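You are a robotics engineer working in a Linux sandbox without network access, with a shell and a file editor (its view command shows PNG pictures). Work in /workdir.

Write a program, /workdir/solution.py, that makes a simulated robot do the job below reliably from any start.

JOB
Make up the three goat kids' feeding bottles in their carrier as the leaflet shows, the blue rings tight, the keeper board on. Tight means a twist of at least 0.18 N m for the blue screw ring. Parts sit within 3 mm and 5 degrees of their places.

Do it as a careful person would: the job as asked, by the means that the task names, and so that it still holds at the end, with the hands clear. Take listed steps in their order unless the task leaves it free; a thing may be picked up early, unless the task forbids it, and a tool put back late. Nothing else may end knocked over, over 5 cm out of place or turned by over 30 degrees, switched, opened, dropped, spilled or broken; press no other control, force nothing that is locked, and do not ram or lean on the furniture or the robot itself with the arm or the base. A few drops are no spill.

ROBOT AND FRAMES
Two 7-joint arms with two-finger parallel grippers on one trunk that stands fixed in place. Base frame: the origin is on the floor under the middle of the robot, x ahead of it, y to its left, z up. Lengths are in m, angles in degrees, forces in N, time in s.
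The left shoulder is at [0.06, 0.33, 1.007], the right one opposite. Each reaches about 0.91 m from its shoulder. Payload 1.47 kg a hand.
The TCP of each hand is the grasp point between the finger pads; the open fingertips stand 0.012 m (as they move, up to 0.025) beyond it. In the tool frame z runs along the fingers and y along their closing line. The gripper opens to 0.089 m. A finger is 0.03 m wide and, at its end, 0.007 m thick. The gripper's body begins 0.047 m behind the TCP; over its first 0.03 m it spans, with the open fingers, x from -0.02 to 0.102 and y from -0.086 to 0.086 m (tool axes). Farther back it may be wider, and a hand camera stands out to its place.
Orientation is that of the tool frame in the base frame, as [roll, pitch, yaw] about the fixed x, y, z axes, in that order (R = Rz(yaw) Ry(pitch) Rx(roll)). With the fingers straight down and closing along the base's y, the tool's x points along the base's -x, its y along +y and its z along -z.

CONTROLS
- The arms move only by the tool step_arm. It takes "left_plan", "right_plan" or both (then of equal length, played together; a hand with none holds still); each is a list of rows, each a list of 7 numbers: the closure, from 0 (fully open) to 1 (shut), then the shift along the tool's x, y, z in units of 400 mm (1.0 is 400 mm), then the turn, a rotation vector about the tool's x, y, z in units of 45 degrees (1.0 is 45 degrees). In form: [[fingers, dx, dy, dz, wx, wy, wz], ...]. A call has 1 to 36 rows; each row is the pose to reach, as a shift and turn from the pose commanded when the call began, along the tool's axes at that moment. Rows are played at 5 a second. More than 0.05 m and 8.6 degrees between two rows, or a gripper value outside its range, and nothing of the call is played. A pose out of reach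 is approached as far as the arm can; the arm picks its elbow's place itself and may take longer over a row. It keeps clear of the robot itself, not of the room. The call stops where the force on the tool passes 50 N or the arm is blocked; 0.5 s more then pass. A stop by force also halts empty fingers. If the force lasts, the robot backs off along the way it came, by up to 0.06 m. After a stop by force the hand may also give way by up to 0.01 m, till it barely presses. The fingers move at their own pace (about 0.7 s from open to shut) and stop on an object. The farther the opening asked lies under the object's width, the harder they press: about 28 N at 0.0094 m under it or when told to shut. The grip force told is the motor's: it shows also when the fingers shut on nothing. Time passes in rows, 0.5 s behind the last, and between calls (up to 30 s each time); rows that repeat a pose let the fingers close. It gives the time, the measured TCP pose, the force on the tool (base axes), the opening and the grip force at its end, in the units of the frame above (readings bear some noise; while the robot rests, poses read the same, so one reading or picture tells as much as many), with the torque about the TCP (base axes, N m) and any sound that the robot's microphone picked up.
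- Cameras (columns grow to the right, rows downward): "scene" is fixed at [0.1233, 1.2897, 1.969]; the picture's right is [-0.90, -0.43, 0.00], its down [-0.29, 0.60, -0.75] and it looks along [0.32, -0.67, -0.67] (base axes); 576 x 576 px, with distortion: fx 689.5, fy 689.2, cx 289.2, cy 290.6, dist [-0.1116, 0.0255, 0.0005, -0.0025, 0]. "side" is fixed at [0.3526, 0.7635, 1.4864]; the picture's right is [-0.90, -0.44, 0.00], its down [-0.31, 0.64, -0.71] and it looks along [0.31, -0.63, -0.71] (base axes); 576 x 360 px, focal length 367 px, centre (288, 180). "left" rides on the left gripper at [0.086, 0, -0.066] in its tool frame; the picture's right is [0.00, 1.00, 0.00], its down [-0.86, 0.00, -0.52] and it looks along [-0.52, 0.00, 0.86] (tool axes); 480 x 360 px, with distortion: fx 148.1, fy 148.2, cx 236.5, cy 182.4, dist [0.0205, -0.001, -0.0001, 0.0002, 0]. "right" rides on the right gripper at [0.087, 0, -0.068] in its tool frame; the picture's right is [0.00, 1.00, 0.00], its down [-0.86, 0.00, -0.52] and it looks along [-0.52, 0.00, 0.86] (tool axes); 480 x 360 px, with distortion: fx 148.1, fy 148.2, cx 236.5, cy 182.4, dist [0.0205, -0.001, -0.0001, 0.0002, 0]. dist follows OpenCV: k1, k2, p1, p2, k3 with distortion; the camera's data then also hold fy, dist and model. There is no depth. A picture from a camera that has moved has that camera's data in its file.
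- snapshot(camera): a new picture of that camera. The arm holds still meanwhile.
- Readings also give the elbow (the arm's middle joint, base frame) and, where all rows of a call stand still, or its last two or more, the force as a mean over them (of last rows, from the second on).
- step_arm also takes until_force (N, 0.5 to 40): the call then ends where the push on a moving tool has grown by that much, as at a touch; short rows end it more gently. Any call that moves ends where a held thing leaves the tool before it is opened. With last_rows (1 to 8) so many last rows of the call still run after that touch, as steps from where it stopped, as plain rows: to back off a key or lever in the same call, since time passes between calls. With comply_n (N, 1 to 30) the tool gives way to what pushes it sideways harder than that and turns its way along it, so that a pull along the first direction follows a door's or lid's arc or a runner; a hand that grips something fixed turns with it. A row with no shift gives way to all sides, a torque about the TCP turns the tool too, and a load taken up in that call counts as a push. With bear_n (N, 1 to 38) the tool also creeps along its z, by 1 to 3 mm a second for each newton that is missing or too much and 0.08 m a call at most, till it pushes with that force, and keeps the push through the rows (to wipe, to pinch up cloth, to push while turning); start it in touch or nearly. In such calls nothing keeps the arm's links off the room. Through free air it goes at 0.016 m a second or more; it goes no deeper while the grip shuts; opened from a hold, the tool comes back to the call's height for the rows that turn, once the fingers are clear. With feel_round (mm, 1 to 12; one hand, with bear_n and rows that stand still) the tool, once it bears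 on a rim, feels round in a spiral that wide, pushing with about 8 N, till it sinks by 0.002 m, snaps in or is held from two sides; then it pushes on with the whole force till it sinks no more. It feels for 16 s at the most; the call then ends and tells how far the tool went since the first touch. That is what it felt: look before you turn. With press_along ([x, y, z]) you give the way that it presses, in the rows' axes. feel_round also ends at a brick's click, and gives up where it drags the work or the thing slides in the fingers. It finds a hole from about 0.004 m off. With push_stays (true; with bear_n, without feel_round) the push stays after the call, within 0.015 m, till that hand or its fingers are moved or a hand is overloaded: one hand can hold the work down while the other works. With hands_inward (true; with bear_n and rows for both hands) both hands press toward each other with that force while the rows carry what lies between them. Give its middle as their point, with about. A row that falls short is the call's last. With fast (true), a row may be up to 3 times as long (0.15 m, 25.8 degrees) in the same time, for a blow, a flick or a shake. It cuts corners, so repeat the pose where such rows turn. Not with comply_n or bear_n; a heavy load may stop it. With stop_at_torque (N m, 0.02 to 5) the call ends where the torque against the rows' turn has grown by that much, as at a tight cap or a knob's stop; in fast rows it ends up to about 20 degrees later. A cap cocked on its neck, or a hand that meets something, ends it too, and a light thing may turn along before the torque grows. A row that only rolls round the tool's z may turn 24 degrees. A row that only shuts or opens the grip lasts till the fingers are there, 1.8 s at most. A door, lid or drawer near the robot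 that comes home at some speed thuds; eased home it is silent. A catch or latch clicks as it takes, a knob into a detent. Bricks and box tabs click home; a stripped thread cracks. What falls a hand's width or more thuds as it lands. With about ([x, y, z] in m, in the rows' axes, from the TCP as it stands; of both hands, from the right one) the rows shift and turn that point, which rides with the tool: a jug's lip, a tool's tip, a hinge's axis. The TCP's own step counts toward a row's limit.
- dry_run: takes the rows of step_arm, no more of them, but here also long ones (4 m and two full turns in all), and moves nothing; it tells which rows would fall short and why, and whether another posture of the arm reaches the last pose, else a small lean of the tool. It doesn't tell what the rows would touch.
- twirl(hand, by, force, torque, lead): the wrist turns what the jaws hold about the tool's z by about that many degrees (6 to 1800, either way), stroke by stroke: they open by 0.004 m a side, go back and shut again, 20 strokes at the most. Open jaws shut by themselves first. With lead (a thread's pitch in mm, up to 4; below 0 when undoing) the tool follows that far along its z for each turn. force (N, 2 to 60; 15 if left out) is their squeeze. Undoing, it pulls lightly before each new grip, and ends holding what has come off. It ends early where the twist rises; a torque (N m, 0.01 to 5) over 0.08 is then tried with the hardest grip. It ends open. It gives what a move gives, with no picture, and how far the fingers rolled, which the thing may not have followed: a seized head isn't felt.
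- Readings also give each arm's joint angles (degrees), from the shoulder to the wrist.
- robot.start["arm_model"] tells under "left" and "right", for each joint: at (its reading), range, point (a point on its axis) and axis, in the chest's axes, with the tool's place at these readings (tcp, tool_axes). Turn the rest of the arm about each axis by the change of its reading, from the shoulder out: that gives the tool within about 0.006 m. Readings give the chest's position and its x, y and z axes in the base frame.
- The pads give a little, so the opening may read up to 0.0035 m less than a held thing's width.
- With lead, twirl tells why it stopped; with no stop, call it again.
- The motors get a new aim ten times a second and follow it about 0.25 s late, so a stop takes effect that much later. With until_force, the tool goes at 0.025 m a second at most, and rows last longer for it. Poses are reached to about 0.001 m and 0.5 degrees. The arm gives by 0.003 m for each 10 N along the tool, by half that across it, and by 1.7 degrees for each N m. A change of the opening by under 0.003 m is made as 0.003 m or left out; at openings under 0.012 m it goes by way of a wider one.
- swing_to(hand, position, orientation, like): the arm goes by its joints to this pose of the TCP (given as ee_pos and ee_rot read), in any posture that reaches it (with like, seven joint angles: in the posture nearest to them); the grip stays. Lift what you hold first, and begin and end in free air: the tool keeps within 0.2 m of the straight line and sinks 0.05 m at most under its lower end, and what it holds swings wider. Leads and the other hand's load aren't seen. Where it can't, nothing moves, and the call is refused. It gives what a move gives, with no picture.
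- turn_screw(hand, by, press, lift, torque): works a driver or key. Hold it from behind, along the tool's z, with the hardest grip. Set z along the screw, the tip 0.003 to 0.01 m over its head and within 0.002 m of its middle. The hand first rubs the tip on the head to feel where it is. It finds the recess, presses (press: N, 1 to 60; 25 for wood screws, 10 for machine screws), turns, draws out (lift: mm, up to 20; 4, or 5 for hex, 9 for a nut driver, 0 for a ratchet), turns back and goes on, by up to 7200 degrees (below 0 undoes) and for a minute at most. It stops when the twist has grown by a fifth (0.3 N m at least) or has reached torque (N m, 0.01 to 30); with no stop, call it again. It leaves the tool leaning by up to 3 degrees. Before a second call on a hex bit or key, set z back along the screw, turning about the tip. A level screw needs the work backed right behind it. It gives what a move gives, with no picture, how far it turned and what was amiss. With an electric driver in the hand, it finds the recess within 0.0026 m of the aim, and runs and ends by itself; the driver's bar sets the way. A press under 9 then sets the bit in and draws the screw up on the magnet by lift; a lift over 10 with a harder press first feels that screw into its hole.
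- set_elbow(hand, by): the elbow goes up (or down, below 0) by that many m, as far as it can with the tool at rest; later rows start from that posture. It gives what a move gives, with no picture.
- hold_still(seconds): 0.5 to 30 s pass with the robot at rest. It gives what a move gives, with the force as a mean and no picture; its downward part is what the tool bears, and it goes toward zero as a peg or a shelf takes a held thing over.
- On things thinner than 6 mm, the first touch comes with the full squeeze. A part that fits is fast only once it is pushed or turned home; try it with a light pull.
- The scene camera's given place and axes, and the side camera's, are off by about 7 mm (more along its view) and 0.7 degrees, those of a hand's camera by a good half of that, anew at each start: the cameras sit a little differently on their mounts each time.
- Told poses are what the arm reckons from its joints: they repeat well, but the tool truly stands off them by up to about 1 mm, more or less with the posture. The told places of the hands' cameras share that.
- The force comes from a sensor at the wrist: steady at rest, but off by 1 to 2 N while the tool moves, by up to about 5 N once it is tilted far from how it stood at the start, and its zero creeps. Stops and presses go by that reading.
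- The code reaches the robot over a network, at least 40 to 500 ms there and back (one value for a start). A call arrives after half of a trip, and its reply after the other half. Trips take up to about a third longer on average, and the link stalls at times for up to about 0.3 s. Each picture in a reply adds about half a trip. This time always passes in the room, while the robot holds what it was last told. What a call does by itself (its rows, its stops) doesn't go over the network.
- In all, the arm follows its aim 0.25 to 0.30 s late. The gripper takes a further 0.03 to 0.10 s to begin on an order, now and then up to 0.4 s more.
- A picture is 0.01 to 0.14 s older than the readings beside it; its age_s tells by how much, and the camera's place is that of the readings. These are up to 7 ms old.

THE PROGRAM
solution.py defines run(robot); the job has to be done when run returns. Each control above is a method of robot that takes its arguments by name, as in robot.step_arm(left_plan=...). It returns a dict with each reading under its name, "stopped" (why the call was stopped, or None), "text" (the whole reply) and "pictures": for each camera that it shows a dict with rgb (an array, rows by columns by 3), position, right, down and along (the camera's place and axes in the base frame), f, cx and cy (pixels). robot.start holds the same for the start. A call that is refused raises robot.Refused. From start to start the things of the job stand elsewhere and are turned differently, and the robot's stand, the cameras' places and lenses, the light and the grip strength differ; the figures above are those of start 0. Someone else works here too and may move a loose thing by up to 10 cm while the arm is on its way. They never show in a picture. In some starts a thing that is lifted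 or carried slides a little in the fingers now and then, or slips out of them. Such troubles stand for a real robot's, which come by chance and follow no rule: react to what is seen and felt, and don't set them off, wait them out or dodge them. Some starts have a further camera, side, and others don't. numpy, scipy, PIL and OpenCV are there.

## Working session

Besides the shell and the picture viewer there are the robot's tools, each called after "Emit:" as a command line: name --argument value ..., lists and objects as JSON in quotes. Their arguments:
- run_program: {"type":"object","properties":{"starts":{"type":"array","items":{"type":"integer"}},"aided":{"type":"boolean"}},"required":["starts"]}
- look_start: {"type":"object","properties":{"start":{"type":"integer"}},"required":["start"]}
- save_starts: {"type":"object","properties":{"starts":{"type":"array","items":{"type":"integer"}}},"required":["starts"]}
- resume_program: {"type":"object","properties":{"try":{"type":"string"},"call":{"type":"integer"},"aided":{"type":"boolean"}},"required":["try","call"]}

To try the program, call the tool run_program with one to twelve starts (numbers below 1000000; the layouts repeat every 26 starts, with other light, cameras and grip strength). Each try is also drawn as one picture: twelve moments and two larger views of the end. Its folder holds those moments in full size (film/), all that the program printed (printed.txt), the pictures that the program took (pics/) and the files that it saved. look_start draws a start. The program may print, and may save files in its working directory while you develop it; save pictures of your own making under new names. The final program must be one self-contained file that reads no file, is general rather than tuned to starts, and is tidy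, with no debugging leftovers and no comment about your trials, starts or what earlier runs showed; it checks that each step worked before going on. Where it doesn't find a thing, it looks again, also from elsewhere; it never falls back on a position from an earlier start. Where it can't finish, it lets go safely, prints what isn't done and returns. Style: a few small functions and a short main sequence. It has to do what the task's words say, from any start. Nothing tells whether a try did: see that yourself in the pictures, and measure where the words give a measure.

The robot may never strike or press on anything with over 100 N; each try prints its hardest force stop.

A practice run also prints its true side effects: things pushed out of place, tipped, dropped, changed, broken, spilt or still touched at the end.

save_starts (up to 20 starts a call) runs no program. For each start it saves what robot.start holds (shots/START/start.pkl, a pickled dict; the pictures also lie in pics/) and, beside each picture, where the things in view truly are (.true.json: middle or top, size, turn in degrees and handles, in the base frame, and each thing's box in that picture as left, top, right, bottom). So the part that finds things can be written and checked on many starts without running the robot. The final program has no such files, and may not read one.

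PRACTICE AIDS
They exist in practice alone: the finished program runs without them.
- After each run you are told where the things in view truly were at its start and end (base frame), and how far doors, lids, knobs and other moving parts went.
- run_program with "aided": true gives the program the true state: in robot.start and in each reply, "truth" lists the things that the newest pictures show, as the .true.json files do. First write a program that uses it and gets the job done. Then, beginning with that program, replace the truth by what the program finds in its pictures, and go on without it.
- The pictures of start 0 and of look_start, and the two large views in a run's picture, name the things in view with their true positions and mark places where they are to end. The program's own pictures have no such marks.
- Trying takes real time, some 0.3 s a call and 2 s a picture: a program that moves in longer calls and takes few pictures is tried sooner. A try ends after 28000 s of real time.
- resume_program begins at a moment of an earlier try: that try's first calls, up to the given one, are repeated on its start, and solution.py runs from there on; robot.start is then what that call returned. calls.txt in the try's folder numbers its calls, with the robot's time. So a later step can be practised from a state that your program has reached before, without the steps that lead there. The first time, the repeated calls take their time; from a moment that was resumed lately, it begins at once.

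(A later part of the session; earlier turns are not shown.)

```bash
cd /workdir && ls -la . dev runs && cat dev/base.py
```

```text
.:
total 48
drwxr-xr-x  8 agent agent  4096 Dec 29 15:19 .
drwxr-xr-x 22 root  root   4096 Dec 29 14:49 ..
drwxr-xr-x  2 agent agent  4096 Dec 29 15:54 dev
drwxr-xr-x  2 agent agent  4096 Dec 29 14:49 pics
drwxr-xr-x 23 agent agent  4096 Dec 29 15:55 runs
drwxr-xr-x 28 agent agent  4096 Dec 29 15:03 shots
-rw-r--r--  1 agent agent 10572 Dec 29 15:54 solution.py
drwxr-xr-x  3 agent agent  4096 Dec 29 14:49 start0
drwxr-xr-x  2 agent agent  4096 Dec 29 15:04 tmp

dev:
total 60
drwxr-xr-x 2 agent agent 4096 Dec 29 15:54 .
drwxr-xr-x 8 agent agent 4096 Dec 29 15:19 ..
-rw-r--r-- 1 agent agent 3257 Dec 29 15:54 base.py
-rw-r--r-- 1 agent agent 1789 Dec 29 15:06 e1.py
-rw-r--r-- 1 agent agent 2372 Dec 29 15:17 e2.py
-rw-r--r-- 1 agent agent 4720 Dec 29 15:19 e3.py
-rw-r--r-- 1 agent agent 3247 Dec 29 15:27 e3lib.py
-rw-r--r-- 1 agent agent 1467 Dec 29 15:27 e4.py
-rw-r--r-- 1 agent agent  792 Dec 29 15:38 e4lib.py
-rw-r--r-- 1 agent agent  994 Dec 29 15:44 e5.py
-rw-r--r-- 1 agent agent 4068 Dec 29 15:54 e6.py
-rwxr-xr-x 1 agent agent  126 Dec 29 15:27 lg
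-rw-r--r-- 1 agent agent  810 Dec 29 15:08 mont.py
-rw-r--r-- 1 agent agent 1074 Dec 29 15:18 prof.py

runs:
total 92
drwxr-xr-x 23 agent agent 4096 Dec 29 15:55 .
drwxr-xr-x  8 agent agent 4096 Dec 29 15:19 ..
drwxr-xr-x  4 agent agent 4096 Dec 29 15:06 003_start0
drwxr-xr-x  4 agent agent 4096 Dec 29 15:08 004_start0
drwxr-xr-x  4 agent agent 4096 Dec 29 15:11 005_start3
drwxr-xr-x  4 agent agent 4096 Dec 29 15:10 005_start9
drwxr-xr-x  4 agent agent 4096 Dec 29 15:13 006_start3
drwxr-xr-x  4 agent agent 4096 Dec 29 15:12 006_start9
drwxr-xr-x  4 agent agent 4096 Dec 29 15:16 007_start3
drwxr-xr-x  4 agent agent 4096 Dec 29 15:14 007_start9
drwxr-xr-x  4 agent agent 4096 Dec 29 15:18 008_start22
drwxr-xr-x  4 agent agent 4096 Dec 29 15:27 009_start9
drwxr-xr-x  4 agent agent 4096 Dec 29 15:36 010_start9
drwxr-xr-x  4 agent agent 4096 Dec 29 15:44 011_start9
drwxr-xr-x  4 agent agent 4096 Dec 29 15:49 012_start9
drwxr-xr-x  4 agent agent 4096 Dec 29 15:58 013_start1
drwxr-xr-x  4 agent agent 4096 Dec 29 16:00 013_start10
drwxr-xr-x  4 agent agent 4096 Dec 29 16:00 013_start13
drwxr-xr-x  4 agent agent 4096 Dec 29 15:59 013_start15
drwxr-xr-x  4 agent agent 4096 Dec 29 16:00 013_start19
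drwxr-xr-x  4 agent agent 4096 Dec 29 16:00 013_start22
drwxr-xr-x  4 agent agent 4096 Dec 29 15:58 013_start24
drwxr-xr-x  4 agent agent 4096 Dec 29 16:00 013_start3
import numpy as np, cv2, pickle, time
from scipy.spatial.transform import Rotation as Rot

LOG = open('log.txt', 'w')
import builtins
def print(*a): builtins.print(*a, file=LOG, flush=True)

def pose_R(head, lean):
    h, t = np.radians([head, lean])
    z = np.array([np.sin(t)*np.cos(h), np.sin(t)*np.sin(h), -np.cos(t)])
    x = np.array([np.cos(t)*np.cos(h), np.cos(t)*np.sin(h), np.sin(t)])
    return np.column_stack([x, np.cross(z, x), z])

class Arm:
    def __init__(s, robot, side):
        s.robot, s.side, s.close = robot, side, 0.0
        s.take(robot.start)
        s.close = 1 - s.opening/0.089 if s.opening < 0.085 else 0.0
    def take(s, r):
        s.r = r
        for l in r['text'].split('\n'):
            if l and not l.startswith(('left', 'right', 'chest', 'clock')) and 'changed by as much' not in l: print('   TEXT', l[:200])
        s.p = np.array(r[s.side+'_ee_pos']); s.R = Rot.from_euler('xyz', r[s.side+'_ee_rot'], degrees=True).as_matrix()
        s.f = np.array(r[s.side+'_wrist_force']); s.m = np.array(r[s.side+'_moment']); s.opening = r[s.side+'_opening']; s.q = r[s.side+'_joint angles']
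        return r
    def rows(s, way, step=0.04, turn=8.0):
        rows = []; p0, R0 = s.p, s.R
        for p, R in way:
            R = R0 if R is None else R; p = np.array(p, float)
            rv = Rot.from_matrix(R0.T @ R).as_rotvec()
            n = max(1, int(np.ceil(max(np.linalg.norm(p-p0)/step, np.degrees(np.linalg.norm(rv))/turn))))
            for k in range(1, n+1):
                pk = p0 + (p-p0)*k/n; Rk = R0 @ Rot.from_rotvec(rv*k/n).as_matrix()
                rows.append([s.close, *(s.R.T @ (pk-s.p)/0.4), *(Rot.from_matrix(s.R.T @ Rk).as_rotvec(degrees=True)/45)])
            p0, R0 = p, R
        return [[float(v) for v in r] for r in rows]
    def go(s, p, R=None, step=0.04, turn=8.0, hold=0, **kw):
        rows = s.rows([(p, R)], step, turn); rows += [rows[-1]]*hold
        return s.take(s.robot.step_arm(**{s.side+'_plan': rows}, **kw))
    def grip(s, width, n=1):
        s.close = float(np.clip(1 - width/0.089, 0, 1))
        return s.take(s.robot.step_arm(**{s.side+'_plan': [[s.close,0,0,0,0,0,0]]*n}))
    def swing(s, p, R, like):
        return s.take(s.robot.swing_to(hand=s.side, position=[float(v) for v in p], orientation=[float(v) for v in Rot.from_matrix(R).as_euler('xyz', degrees=True)], **({'like': like} if like else {})))
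    def say(s, tag=''):
        print(tag, s.side, 't=%.1f'%s.r['clock'], 'p', s.p.round(4), 'f', s.f, 'm', s.m, 'open', s.opening, 'gf', s.r[s.side+'_grip_force'], 'q', s.q, 'stop', s.r['stopped'])

SHOTS = []
def snap(arm, tag, cam=None):
    r = arm.robot.snapshot(camera=cam or arm.side)
    SHOTS.append(dict(tag=tag, cam=cam or arm.side, pic=r['pictures'][cam or arm.side], p=arm.p, R=arm.R, opening=arm.opening, truth=r.get('truth')))
    pickle.dump(SHOTS, open('shots.pkl', 'wb'))
    return r

def tip(w):
    s = 0.64 - (0.089 - w)/0.11
    return 0.012 + 0.055*np.sqrt(1 - s*s) - 0.0422
def things(r, word):
    return [t for t in r['truth'] if word in t['name']]
def tcp_for(xy, zlow, w, head, lean):
    t = np.radians(lean)
    R = pose_R(head, lean)
    p = np.array([xy[0], xy[1], zlow + 0.015*np.sin(t)]) - R[:, 2]*tip(w)
    return p, R
```

```bash
cd /workdir && cat dev/e3lib.py dev/e4lib.py dev/e6.py; cat dev/mont.py dev/prof.py dev/lg
```

```text
SH = {'left': np.array([0.06, 0.33, 1.007]), 'right': np.array([0.06, -0.33, 1.007])}
UP = np.array([0, 0, 1.0])
def margin(side, p, R):
    P = p - 0.247*R[:, 2] - SH[side]; a = P @ R[:, 2]; b = np.linalg.norm(P - a*R[:, 2])
    return 0.649 - np.hypot(a, b - 0.076)
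def radial(side, xy): return np.degrees(np.arctan2(xy[1]-SH[side][1], xy[0]-SH[side][0]))
def hv(h): return np.array([np.cos(np.radians(h)), np.sin(np.radians(h)), 0])
def grasp(xy, zlow, w, head, lean, back=0.005):
    p, R = tcp_for(xy, zlow, w, head, lean)
    return p + hv(head)*back*(lean > 5), R
def near(A, word, xy):
    return min(things(snap(A, word), word), key=lambda u: np.linalg.norm(np.subtract(u['centre'][:2], xy[:2])))
def travel(A, p, R, z=0.99):
    way = [([*A.p[:2], max(z, A.p[2])], None), ([*p[:2], max(z, p[2])], R), (p, R)]
    A.take(A.robot.step_arm(**{A.side+'_plan': A.rows(way)}))
    A.go(p, R, hold=1)
def pick(A, word, xy, zlow, w, head, lean, squeeze=0, back=0.005, z=0.99):
    A.close = 1 - (w+0.016)/0.089
    for _ in range(2):
        p, R = grasp(xy, zlow, w, head, lean, back)
        travel(A, p + UP*0.045, R, z); z = 0
        t = near(A, word, xy); moved = np.linalg.norm(np.subtract(t['centre'][:2], xy[:2])); xy = t['centre']
        if moved < 0.003: break
        print('MOVED', word, moved)
    p, R = grasp(xy, zlow, w, head, lean, back)
    A.go(p, R, step=0.02, hold=1); A.go(p, R); A.grip(squeeze); A.say('grip '+word)
    off = A.R.T @ (np.array(xy) - A.p)
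    A.go(p + UP*0.03, R, hold=1); t2 = near(A, word, xy); print('  inhand change', (A.R.T @ (np.array(t2['centre']) - A.p) - off).round(4), t2['tilt'], t2['yaw'], t['yaw'])
    return off, t
def put(A, word, off, c, head, lean, w, z=0.99, over=0.02, force=4):
    R = pose_R(head, lean); p = np.array(c) - R @ off
    travel(A, p + UP*over, R, z)
    t = near(A, word, c); print('  above', np.subtract(t['centre'], c).round(4), t['tilt'], t['yaw'], 'margin %.3f' % margin(A.side, A.p, A.R))
    A.go(p - UP*0.008, R, until_force=force); A.say('  down'); print('  short by %.4f' % (A.p[2] - p[2]))
    if w is not None:
        A.grip(w + 0.008); A.go(A.p + UP*0.04, R, hold=1); t = near(A, word, c); print('  placed', t['centre'], np.subtract(t['centre'], c).round(4), t['tilt'], t['yaw'])
def park(A):
    travel(A, np.array([0.5, 0.42 if A.side == 'left' else -0.36, 1.0]), pose_R(0, 20), 0.95)
def carrier(A):
    t = things(snap(A, 'carrier'), 'carrier')[0]; print('carrier', t['centre'], t['yaw'])
    return [np.array(t['centre']) + hv(t['yaw'])*0.082*k for k in (1, 0, -1)], t['yaw'] + 90
SPEC = dict(valve=(0.7515, 0.014, 0, 0.751), teat=(0.746, 0.022, 0.019, 0.764), ring=(0.749, 0.044, 0, 0.751))
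def fetch(L, Rt, word, xy, spot):
    zlow, w, sq, zc = SPEC[word]
    if margin('left', *grasp(xy, zlow, w, radial('left', xy), 20)) < 0.015:
        park(L)
        h = radial('right', xy)
        lean = next((t for t in (20, 25, 30, 35, 40, 45) if margin('right', *grasp(xy, zlow, w, h, t)) > 0.01), 45)
        off, t = pick(Rt, word, xy, zlow, w, h, lean, sq, z=0.88)
        put(Rt, word, off, [*spot, zc], radial('right', spot), lean, w, z=0.87, over=0.01); park(Rt); xy = [*spot, zc]
    return pick(L, word, xy, zlow, w, radial('left', xy), 20, sq)
def state(L, c):
    r = snap(L, 'st'); t = min(things(r, 'ring'), key=lambda u: np.linalg.norm(np.subtract(u['centre'][:2], c[:2]))); k = things(r, 'carrier')[0]
    b = min(things(r, 'feeding'), key=lambda u: np.linalg.norm(np.subtract(u['centre'][:2], c[:2]))); print('   ring', t['centre'], t['yaw'], t['tilt'], 'bottle', b['yaw'], b['centre'], 'carrier', k['centre'], k['yaw'])
def heading(A): return np.degrees(np.arctan2(A.R[1, 0], A.R[0, 0]))
def turn(A, off, to, dz=0, step=8.0, **kw):
    c = A.p + A.R @ off; h0 = heading(A); n = int(np.ceil(abs(to-h0)/step)); way = []
    for k in range(1, n+1):
        R = pose_R(h0 + (to-h0)*k/n, 20); way.append((c + UP*dz*k/n - R @ off, R))
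    r = A.take(A.robot.step_arm(**{A.side+'_plan': A.rows(way, turn=step+0.3)}, **kw))
    return r
def watch(A, word, off, tag):
    c = A.p + A.R @ off; r = snap(A, word + '_' + tag); SHOTS[-1]['off'] = off
    ts = things(r, word)
    if not ts: print('  ', tag, 'not in view'); return None
    t = min(ts, key=lambda u: np.linalg.norm(np.subtract(u['centre'], c)))
    d = np.array(t['centre']) - c
    print('  ', tag, 'SLIP' if np.linalg.norm(d) > 0.0025 or t['tilt'] > 2 else '', d.round(4), 'tilt', t['tilt'], 'yaw', t['yaw'], 'open', A.opening, 'z %.3f' % A.p[2], t['centre'])
    return t
def carry(A, word, xy, zlow, w, head, lean, sq, target, zc, head2, z, over, back=0.005):
    A.close = 1 - (w+0.016)/0.089
    for k in range(3):
        p, R = grasp(xy, zlow, w, head, lean, back)
        travel(A, p + UP*0.045, R, 0.96 if k == 0 else 0)
        t = near(A, word, xy); moved = np.linalg.norm(np.subtract(t['centre'][:2], xy[:2])); xy = t['centre']
        if moved < 0.003: break
        print('MOVED', word, moved, 't', A.r['clock'])
    p, R = grasp(xy, zlow, w, head, lean, back)
    A.go(p, R, step=0.02, hold=1); off = A.R.T @ (np.array(xy) - A.p); watch(A, word, off, 'around'); A.grip(sq); A.say('grip ' + word)
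    t = watch(A, word, off, 'gripped'); off = A.R.T @ (np.array(t['centre']) - A.p)
    A.go(p + UP*0.02, R); watch(A, word, off, 'lift')
    A.go([*p[:2], z], R); watch(A, word, off, 'high')
    R = pose_R(head2, lean); p = np.array([*target[:2], zc]) - R @ off
    A.go([*(p - hv(head2)*0.045)[:2], z], R); t = watch(A, word, off, 'look')
    if t is None or np.linalg.norm(np.array(t['centre']) - A.p - A.R @ off) > 0.02:
        print('LOST'); snap(A, 'lost', 'scene'); print([(u['name'][-6:], u['centre'], u['tilt']) for u in SHOTS[-1]['truth'] if word in u['name']]); A.grip(w + 0.016); return False
    off = A.R.T @ (np.array(t['centre']) - A.p); p = np.array([*target[:2], zc]) - R @ off
    travel(A, p + UP*over, R, z); watch(A, word, off, 'above')
    A.go(p - UP*0.012, R, until_force=4); print('   short by %.4f' % (A.p[2] - p[2]), A.f)
    A.grip(w + 0.008); A.go(A.p + UP*0.05, R, hold=1); t = near(A, word, target); print('   placed', np.subtract(t['centre'], [*target[:2], zc]).round(4), t['centre'], t['tilt'], t['yaw'], 'margin %.3f' % margin(A.side, p + UP*over, R))
    return True
def run(robot):
    L, Rt = Arm(robot, 'left'), Arm(robot, 'right'); like = [0, 10, 0, 90, 0, 60, 0]; S = robot.start
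    L.swing([0.52, 0.36, 1.0], pose_R(0, 30), like); Rt.swing([0.55, -0.30, 0.98], pose_R(10, 30), like)
    snap(L, 'cal'); snap(Rt, 'cal')
    for p, h, t in [([0.62, -0.16, 0.90], -30, 25), ([0.64, -0.12, 0.90], 70, 15), ([0.64, -0.2, 0.90], 20, 45)]:
        Rt.go(p, pose_R(h, t), hold=1); snap(Rt, 'cal')
    park(Rt)
    for p, h, t in [([0.62, 0.22, 0.94], 55, 20), ([0.62, 0.16, 0.94], 0, 40), ([0.62, 0.20, 0.94], -75, 25), ([0.66, 0.17, 0.94], -15, 5)]:
        L.go(p, pose_R(h, t), hold=1); snap(L, 'cal')
    pockets, n = carrier(L); ok = True
    for t, k in zip(sorted(things(S, 'feeding'), key=lambda t: t['centre'][1]), range(3)):
        c = pockets[k]; d = n - (t['yaw'] + 90); hp = (radial('left', t['centre']) + radial('left', c) - d)/2
        ok = carry(L, 'feeding', t['centre'], 0.842, 0.036, hp, 20, 0, c, 0.814, hp + d, 1.0, 0.045)
        pockets, n = carrier(L)
    for word, zc, over in (('valve', 0.8762, 0.015), ('teat', 0.899, 0.02), ('ring', 0.876, 0.06)):
        t = min(things(S, word), key=lambda t: np.linalg.norm(t['centre'][:2] - SH['left'][:2])); zlow, w, sq, _ = SPEC[word]; h = radial('left', t['centre'])
        lean = next((u for u in (20, 25, 30, 35) if margin('left', *grasp(t['centre'], zlow, w, h, u)) > 0.01), None)
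        if lean is None or not ok: continue
        b = near(L, 'feeding', pockets[1])['centre']
        ok = carry(L, word, t['centre'], zlow, w, h, lean, sq, b, zc, radial('left', b), 0.97, over)
    pockets, n = carrier(L)
    t = things(S, 'keeper')[0]
    carry(L, 'keeper', t['centre'], 0.7415, 0.059, t['yaw'], 15, 0, pockets[1], 0.861, n - 90, 0.96, 0.02, back=0.008)
    carrier(L); park(L); snap(L, 'end'); snap(L, 'end', 'scene')
import sys,pickle,cv2,numpy as np
def mont(ims,cols,out,tags=None):
    h=max(i.shape[0] for i in ims); w=max(i.shape[1] for i in ims)
    rows=(len(ims)+cols-1)//cols
    M=np.zeros((rows*h,cols*w,3),np.uint8)
    for k,i in enumerate(ims):
        i=np.ascontiguousarray(i).copy()
        if tags: cv2.putText(i,str(tags[k]),(4,14),0,0.5,(255,255,0),1)
        M[k//cols*h:k//cols*h+i.shape[0],k%cols*w:k%cols*w+i.shape[1]]=i
    cv2.imwrite(out,M[...,::-1])
if __name__=='__main__':
    S=pickle.load(open(sys.argv[1]+'/shots.pkl','rb'))
    sc=float(sys.argv[2]); cols=int(sys.argv[3])
    sel=[s for s in S if len(sys.argv)<5 or s['tag'] in sys.argv[4:]]
    mont([cv2.resize(s['pic']['rgb'],None,fx=sc,fy=sc,interpolation=cv2.INTER_CUBIC) for s in sel],cols,'/workdir/tmp/a.png',[s['tag'] for s in sel])
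import pickle,cv2,sys,numpy as np; sys.path.insert(0,'dev')
from mont import mont
def proj(pic,P):
    d=P-pic['position']; x=d@pic['right']/(d@pic['along']); y=d@pic['down']/(d@pic['along'])
    k1,k2,p1,p2,k3=pic.get('dist',np.zeros(5)); r=x*x+y*y; g=1+k1*r+k2*r*r
    return np.stack([pic['cx']+pic['f']*(x*g+2*p1*x*y+p2*(r+2*x*x)),pic['cy']+pic.get('fy',pic['f'])*(y*g+p1*(r+2*y*y)+2*p2*x*y)],-1)
if __name__=='__main__':
  out=[]
  for run,tag,hw,hh,k in [('008_start22','valve_show0',30,35,10),('007_start3','teat_show0',30,35,10),('007_start3','ring_show0',30,35,10),('007_start9','feeding bottle_show0',60,70,5)]:
    s=[s for s in pickle.load(open(f'runs/{run}/shots.pkl','rb')) if s['tag']==tag][0]
    G=s['R']@s['RG'].T; c=s['p']+s['R']@s['c_tool']
    u,v=np.meshgrid(np.arange(-hw*k,hw*k)/k/1000,-np.arange(-hh*k,hh*k)/k/1000)
    m=proj(s['pic'],c+u[...,None]*-G[:,1]+v[...,None]*G[:,2]).astype(np.float32)
    im=cv2.remap(s['pic']['rgb'],m[...,0],m[...,1],cv2.INTER_CUBIC)
    im[::50,::5]=255; im[::5,::50]=255
    out.append(im)
  mont(out,2,'tmp/a.png')
#!/bin/bash
sed -E 's/ q \[[^]]*\]//; s/stopped in row ([0-9]+).*force on the tool changed.*/touch/' "$@" | cut -c1-${W:-200}
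```

```bash
cd /workdir && cat runs/013_start15/log.txt | cut -c1-260 | head -60; grep -n "left the tool" -B3 -A3 runs/013_start15/calls.txt | cut -c1-300
```

```text
carrier [0.723, 0.135, 0.807] -69.0
   around  [0. 0. 0.] tilt 0 yaw -101.0 open 0.052 z 0.869 [0.793, 0.393, 0.799]
grip feeding left t=40.9 p [0.7904 0.3938 0.8689] f [-0.3  0.1  0.5] m [ 0.02 -0.02  0.  ] open 0.0352 gf 22.5 q [-4.6, 46.6, -4.2, 70.8, 17.8, 46.6, -41.5] stop None
   gripped  [ 0.0009  0.     -0.0003] tilt 0 yaw -101.0 open 0.0352 z 0.869 [0.794, 0.393, 0.799]
   lift  [-0.0011  0.0001 -0.0007] tilt 1 yaw -102.0 open 0.0352 z 0.891 [0.793, 0.393, 0.82]
   high  [-0.0005 -0.0001  0.0003] tilt 1 yaw -102.0 open 0.0352 z 0.999 [0.793, 0.393, 0.929]
   look  [-0.0001 -0.0007  0.0001] tilt 0 yaw -69.0 open 0.0352 z 0.998 [0.708, 0.051, 0.928]
   above  [-0.0005 -0.0007 -0.0002] tilt 1 yaw -69.0 open 0.0352 z 0.929 [0.752, 0.058, 0.859]
   short by 0.0004 [ 0.5 -1.4  0.4]
   placed [ 0.0006 -0.0024  0.    ] [0.753, 0.056, 0.814] 0 -70.0 margin 0.039
carrier [0.723, 0.135, 0.807] -69.0
   around  [0. 0. 0.] tilt 0 yaw -80.0 open 0.052 z 0.869 [0.573, 0.406, 0.799]
grip feeding left t=66.0 p [0.5702 0.4067 0.8696] f [-0.2 -0.2  0.2] m [ 0.05 -0.02  0.01] open 0.0352 gf 23.2 q [10.0, 7.3, -19.2, 132.7, 22.6, 23.2, -37.6] stop None
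   gripped  [ 0.0002  0.     -0.0002] tilt 0 yaw -80.0 open 0.0352 z 0.870 [0.573, 0.406, 0.799]
   lift  [-0.0005  0.0005  0.0003] tilt 1 yaw -80.0 open 0.0352 z 0.890 [0.573, 0.407, 0.82]
   high  [-0.0001 -0.0001  0.0005] tilt 0 yaw -80.0 open 0.0352 z 0.999 [0.572, 0.406, 0.929]
   look  [-0.0004 -0.0004  0.0008] tilt 0 yaw -70.0 open 0.0352 z 1.000 [0.678, 0.133, 0.93]
   above  [-0.      0.0004 -0.0003] tilt 0 yaw -69.0 open 0.0352 z 0.928 [0.723, 0.135, 0.858]
   short by 0.0007 [-0.4  0.2  0.5]
   placed [0. 0. 0.] [0.723, 0.135, 0.814] 0 -69.0 margin 0.097
carrier [0.723, 0.135, 0.807] -69.0
   around  [0. 0. 0.] tilt 0 yaw -98.0 open 0.052 z 0.870 [0.652, 0.506, 0.799]
grip feeding left t=89.3 p [0.6488 0.5061 0.8698] f [-0.3  0.2  0.4] m [-0.02 -0.01  0.01] open 0.0352 gf 22.7 q [-11.9, 23.6, -7.4, 108.3, 24.0, 33.0, -48.5] stop None
   gripped  [ 0.      0.     -0.0003] tilt 0 yaw -98.0 open 0.0352 z 0.870 [0.652, 0.506, 0.799]
   lift  [ 0.0002 -0.0003  0.0002] tilt 0 yaw -98.0 open 0.0352 z 0.889 [0.652, 0.507, 0.818]
   high  [-0.0001 -0.0001  0.0002] tilt 0 yaw -97.0 open 0.0352 z 1.001 [0.651, 0.506, 0.93]
   TEXT stopped in row 8 (left hand): the held thing left the tool; the commanded pose is now the measured one
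   look SLIP [ 0.072  -0.0615 -0.115 ] tilt 0 yaw -69.0 open 0.0 z 1.000 [0.723, 0.135, 0.814]
LOST
[('bottle', [0.723, 0.135, 0.814], 0), ('bottle', [0.357, 0.231, 0.421], 6), ('bottle', [0.753, 0.056, 0.814], 0)]
   TEXT heard: thud
carrier [0.723, 0.134, 0.807] -69.0
carrier [0.723, 0.134, 0.807] -69.0
   around  [0. 0. 0.] tilt 0 yaw -87.0 open 0.0751 z 0.766 [0.557, 0.201, 0.746]
grip keeper left t=107.4 p [0.5568 0.198  0.7655] f [-1.2  0.1  1. ] m [ 0.11 -0.09  0.07] open 0.0592 gf 22.6 q [4.0, 25.5, 7.4, 121.5, 22.3, 31.4, -95.5] stop None
   gripped  [ 0.0001 -0.0001  0.0004] tilt 0 yaw -87.0 open 0.0592 z 0.765 [0.557, 0.201, 0.746]
   lift  [ 0.      0.0007 -0.0001] tilt 0 yaw -87.0 open 0.0592 z 0.786 [0.557, 0.203, 0.766]
   high  [ 0.0002  0.0004 -0.0004] tilt 0 yaw -86.0 open 0.0592 z 0.960 [0.559, 0.2, 0.94]
   look SLIP [-0.0002  0.0004 -0.0066] tilt 1 yaw -69.0 open 0.0588 z 0.960 [0.706, 0.178, 0.934]
   above  [-0.0001 -0.0003  0.0005] tilt 1 yaw -69.0 open 0.0588 z 0.906 [0.723, 0.133, 0.88]
   short by 0.0154 [-0.8  0.6 -0.4]
   placed [0.    0.    0.001] [0.723, 0.134, 0.862] 0 -69.0 margin 0.054
carrier [0.723, 0.134, 0.807] -69.0
```

```bash
cd /workdir && cat runs/013_start3/log.txt | cut -c1-280 | tail -50; head -c 1500 runs/013_start3/calls.txt
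```

```text
   TEXT stops so far: 2
   TEXT stopped in row 3 (left hand): the arm was blocked; the commanded pose is now the measured one
MOVED ring 0.0996393496566492 t 148.5
   TEXT stops so far: 3, the hardest at 50 N
   TEXT stopped in row 3 (left hand): the force on the tool passed its limit at 50 N (the readings are from after the stop); the commanded pose is now the measured one
   TEXT stops so far: 3, the hardest at 50 N
MOVED ring 0.019723082923316038 t 151.7
   TEXT stops so far: 3, the hardest at 50 N
   TEXT stops so far: 3, the hardest at 50 N
   TEXT stops so far: 3, the hardest at 50 N
   around  [0. 0. 0.] tilt 0 yaw -2.0 open 0.0632 z 0.868 [0.773, -0.194, 0.751]
   TEXT stops so far: 3, the hardest at 50 N
grip ring left t=157.2 p [ 0.7632 -0.1205  0.8697] f [-2.4  8.5 14.6] m [ 0.38 -0.46  0.38] open 0.0564 gf 27.8 q [33.9, 76.3, -2.2, 23.1, -1.8, 51.1, 4.6] stop None
   gripped SLIP [ 0.0009 -0.0035 -0.0015] tilt 0 yaw -2.0 open 0.0564 z 0.870 [0.774, -0.199, 0.751]
   TEXT stops so far: 3, the hardest at 50 N
   lift  [ 0.0016 -0.0005  0.0002] tilt 0 yaw -2.0 open 0.0564 z 0.869 [0.775, -0.2, 0.751]
   TEXT stops so far: 3, the hardest at 50 N
   high SLIP [ 0.0026 -0.0002  0.0001] tilt 0 yaw -2.0 open 0.0564 z 0.870 [0.775, -0.2, 0.751]
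   TEXT stops so far: 3, the hardest at 50 N
   TEXT stopped in row 3 (left hand): the held thing left the tool; the commanded pose is now the measured one
   look SLIP [ 0.0408 -0.058  -0.0333] tilt 0 yaw -2.0 open 0.0 z 0.904 [0.775, -0.2, 0.751]
LOST
[('w ring', [0.775, -0.2, 0.751], 0), ('w ring', [0.832, -0.025, 0.751], 0), ('w ring', [0.88, -0.106, 0.751], 0)]
   TEXT stops so far: 3, the hardest at 50 N
carrier [0.755, -0.034, 0.807] -85.0
   TEXT stops so far: 3, the hardest at 50 N
   TEXT stops so far: 3, the hardest at 50 N
   TEXT stops so far: 3, the hardest at 50 N
   around  [0. 0. 0.] tilt 0 yaw -89.0 open 0.0751 z 0.765 [0.586, 0.122, 0.746]
   TEXT stops so far: 3, the hardest at 50 N
grip keeper left t=172.7 p [0.5859 0.1193 0.7654] f [ 0.2  0.2 -0.1] m [-0.04  0.02  0.  ] open 0.0592 gf 28.0 q [2.9, 33.5, 16.5, 110.3, 9.7, 33.3, -80.7] stop None
   gripped  [ 0.0003 -0.0002  0.0001] tilt 0 yaw -89.0 open 0.0592 z 0.765 [0.586, 0.122, 0.746]
   TEXT stops so far: 3, the hardest at 50 N
   lift  [ 0.0006 -0.0005  0.0003] tilt 0 yaw -89.0 open 0.0592 z 0.785 [0.586, 0.122, 0.766]
   TEXT stops so far: 3, the hardest at 50 N
   high  [ 0.0004 -0.0003  0.0003] tilt 0 yaw -89.0 open 0.0592 z 0.960 [0.587, 0.122, 0.941]
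   TEXT stops so far: 3, the hardest at 50 N
   look  [ 0.0002 -0.0001 -0.0008] tilt 0 yaw -85.0 open 0.0592 z 0.960 [0.721, 0.031, 0.94]
   TEXT stops so far: 3, the hardest at 50 N
   TEXT stops so far: 3, the hardest at 50 N
   above  [ 0.0001 -0.0001  0.0007] tilt 0 yaw -85.0 open 0.0592 z 0.957 [0.721, 0.028, 0.937]
   TEXT stops so far: 3, the hardest at 50 N
   short by 0.0716 [ 0.   0.2 -1. ]
   TEXT heard: thud
   TEXT stops so far: 3, the hardest at 50 N
   TEXT stops so far: 3, the hardest at 50 N
   placed [-0.206  0.042 -0.115] [0.549, 0.008, 0.746] 0 -96.0 margin -0.040
carrier [0.755, -0.034, 0.807] -85.0
   TEXT stops so far: 3, the hardest at 50 N
   TEXT stops so far: 3, the hardest at 50 N
1 4.4 s swing_to
2 7.7 s swing_to
3 7.9 s snapshot
4 8.1 s snapshot
5 10.3 s step_arm
6 10.5 s snapshot
7 14.3 s step_arm
8 14.5 s snapshot
9 17.1 s step_arm
10 17.3 s snapshot
11 20.3 s step_arm
12 21.4 s step_arm
13 23.9 s step_arm
14 24.1 s snapshot
15 26.7 s step_arm
16 26.9 s snapshot
17 29.9 s step_arm
18 30.1 s snapshot
19 32.7 s step_arm
20 32.9 s snapshot
21 33.1 s snapshot
22 35.5 s step_arm
23 36.7 s step_arm
24 36.9 s snapshot
25 38.5 s step_arm
26 38.6 s snapshot
27 39.8 s step_arm
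28 40.0 s snapshot
29 41.0 s step_arm
30 41.2 s snapshot
31 42.8 s step_arm
32 43.0 s snapshot
33 45.3 s step_arm
34 45.5 s snapshot
35 47.5 s step_arm
36 48.6 s step_arm
37 48.8 s snapshot
38 51.8 s step_arm
39 52.9 s step_arm
40 54.2 s step_arm
41 54.4 s snapshot
42 54.7 s snapshot
43 57.9 s step_arm
44 59.0 s step_arm
45 59.1 s snapshot
46 60.8 s step_arm
47 60.9 s snapshot
48 62.3 s step_arm
49 62.5 s snapshot
50 63.5 s step_arm
51 63.7 s snapshot
52 65.3 s step_arm
53 65.4 s snapshot
54 67.7 s step_arm
55 67.8 s snapshot
56 69.5 s step_arm
57 70.5 s step_arm
58 70.7 s snapshot
59 73.2 s step_arm
60 74.7 s step_arm
61 76.0 s step_arm
62 76.2 s snapshot
63 76.5 s snapshot
64 79.9 s step_arm
65 81.0 s step_arm
66 81.2 s snapshot
67 82.8 s step_arm
68 83.0 s snapshot
69 84.4 s step_arm
70 84.6 s snapshot
71 85.6 s step_arm
72 85.7 s snapshot
73 87.9 s step_arm
74 88.1 s snapshot
75 92.1 s step_arm
76 92.3 s snapshot
77 94.1 s step_arm
78 95.2 s step_arm
79 95.4 s snapshot
80 98.4 s st
```

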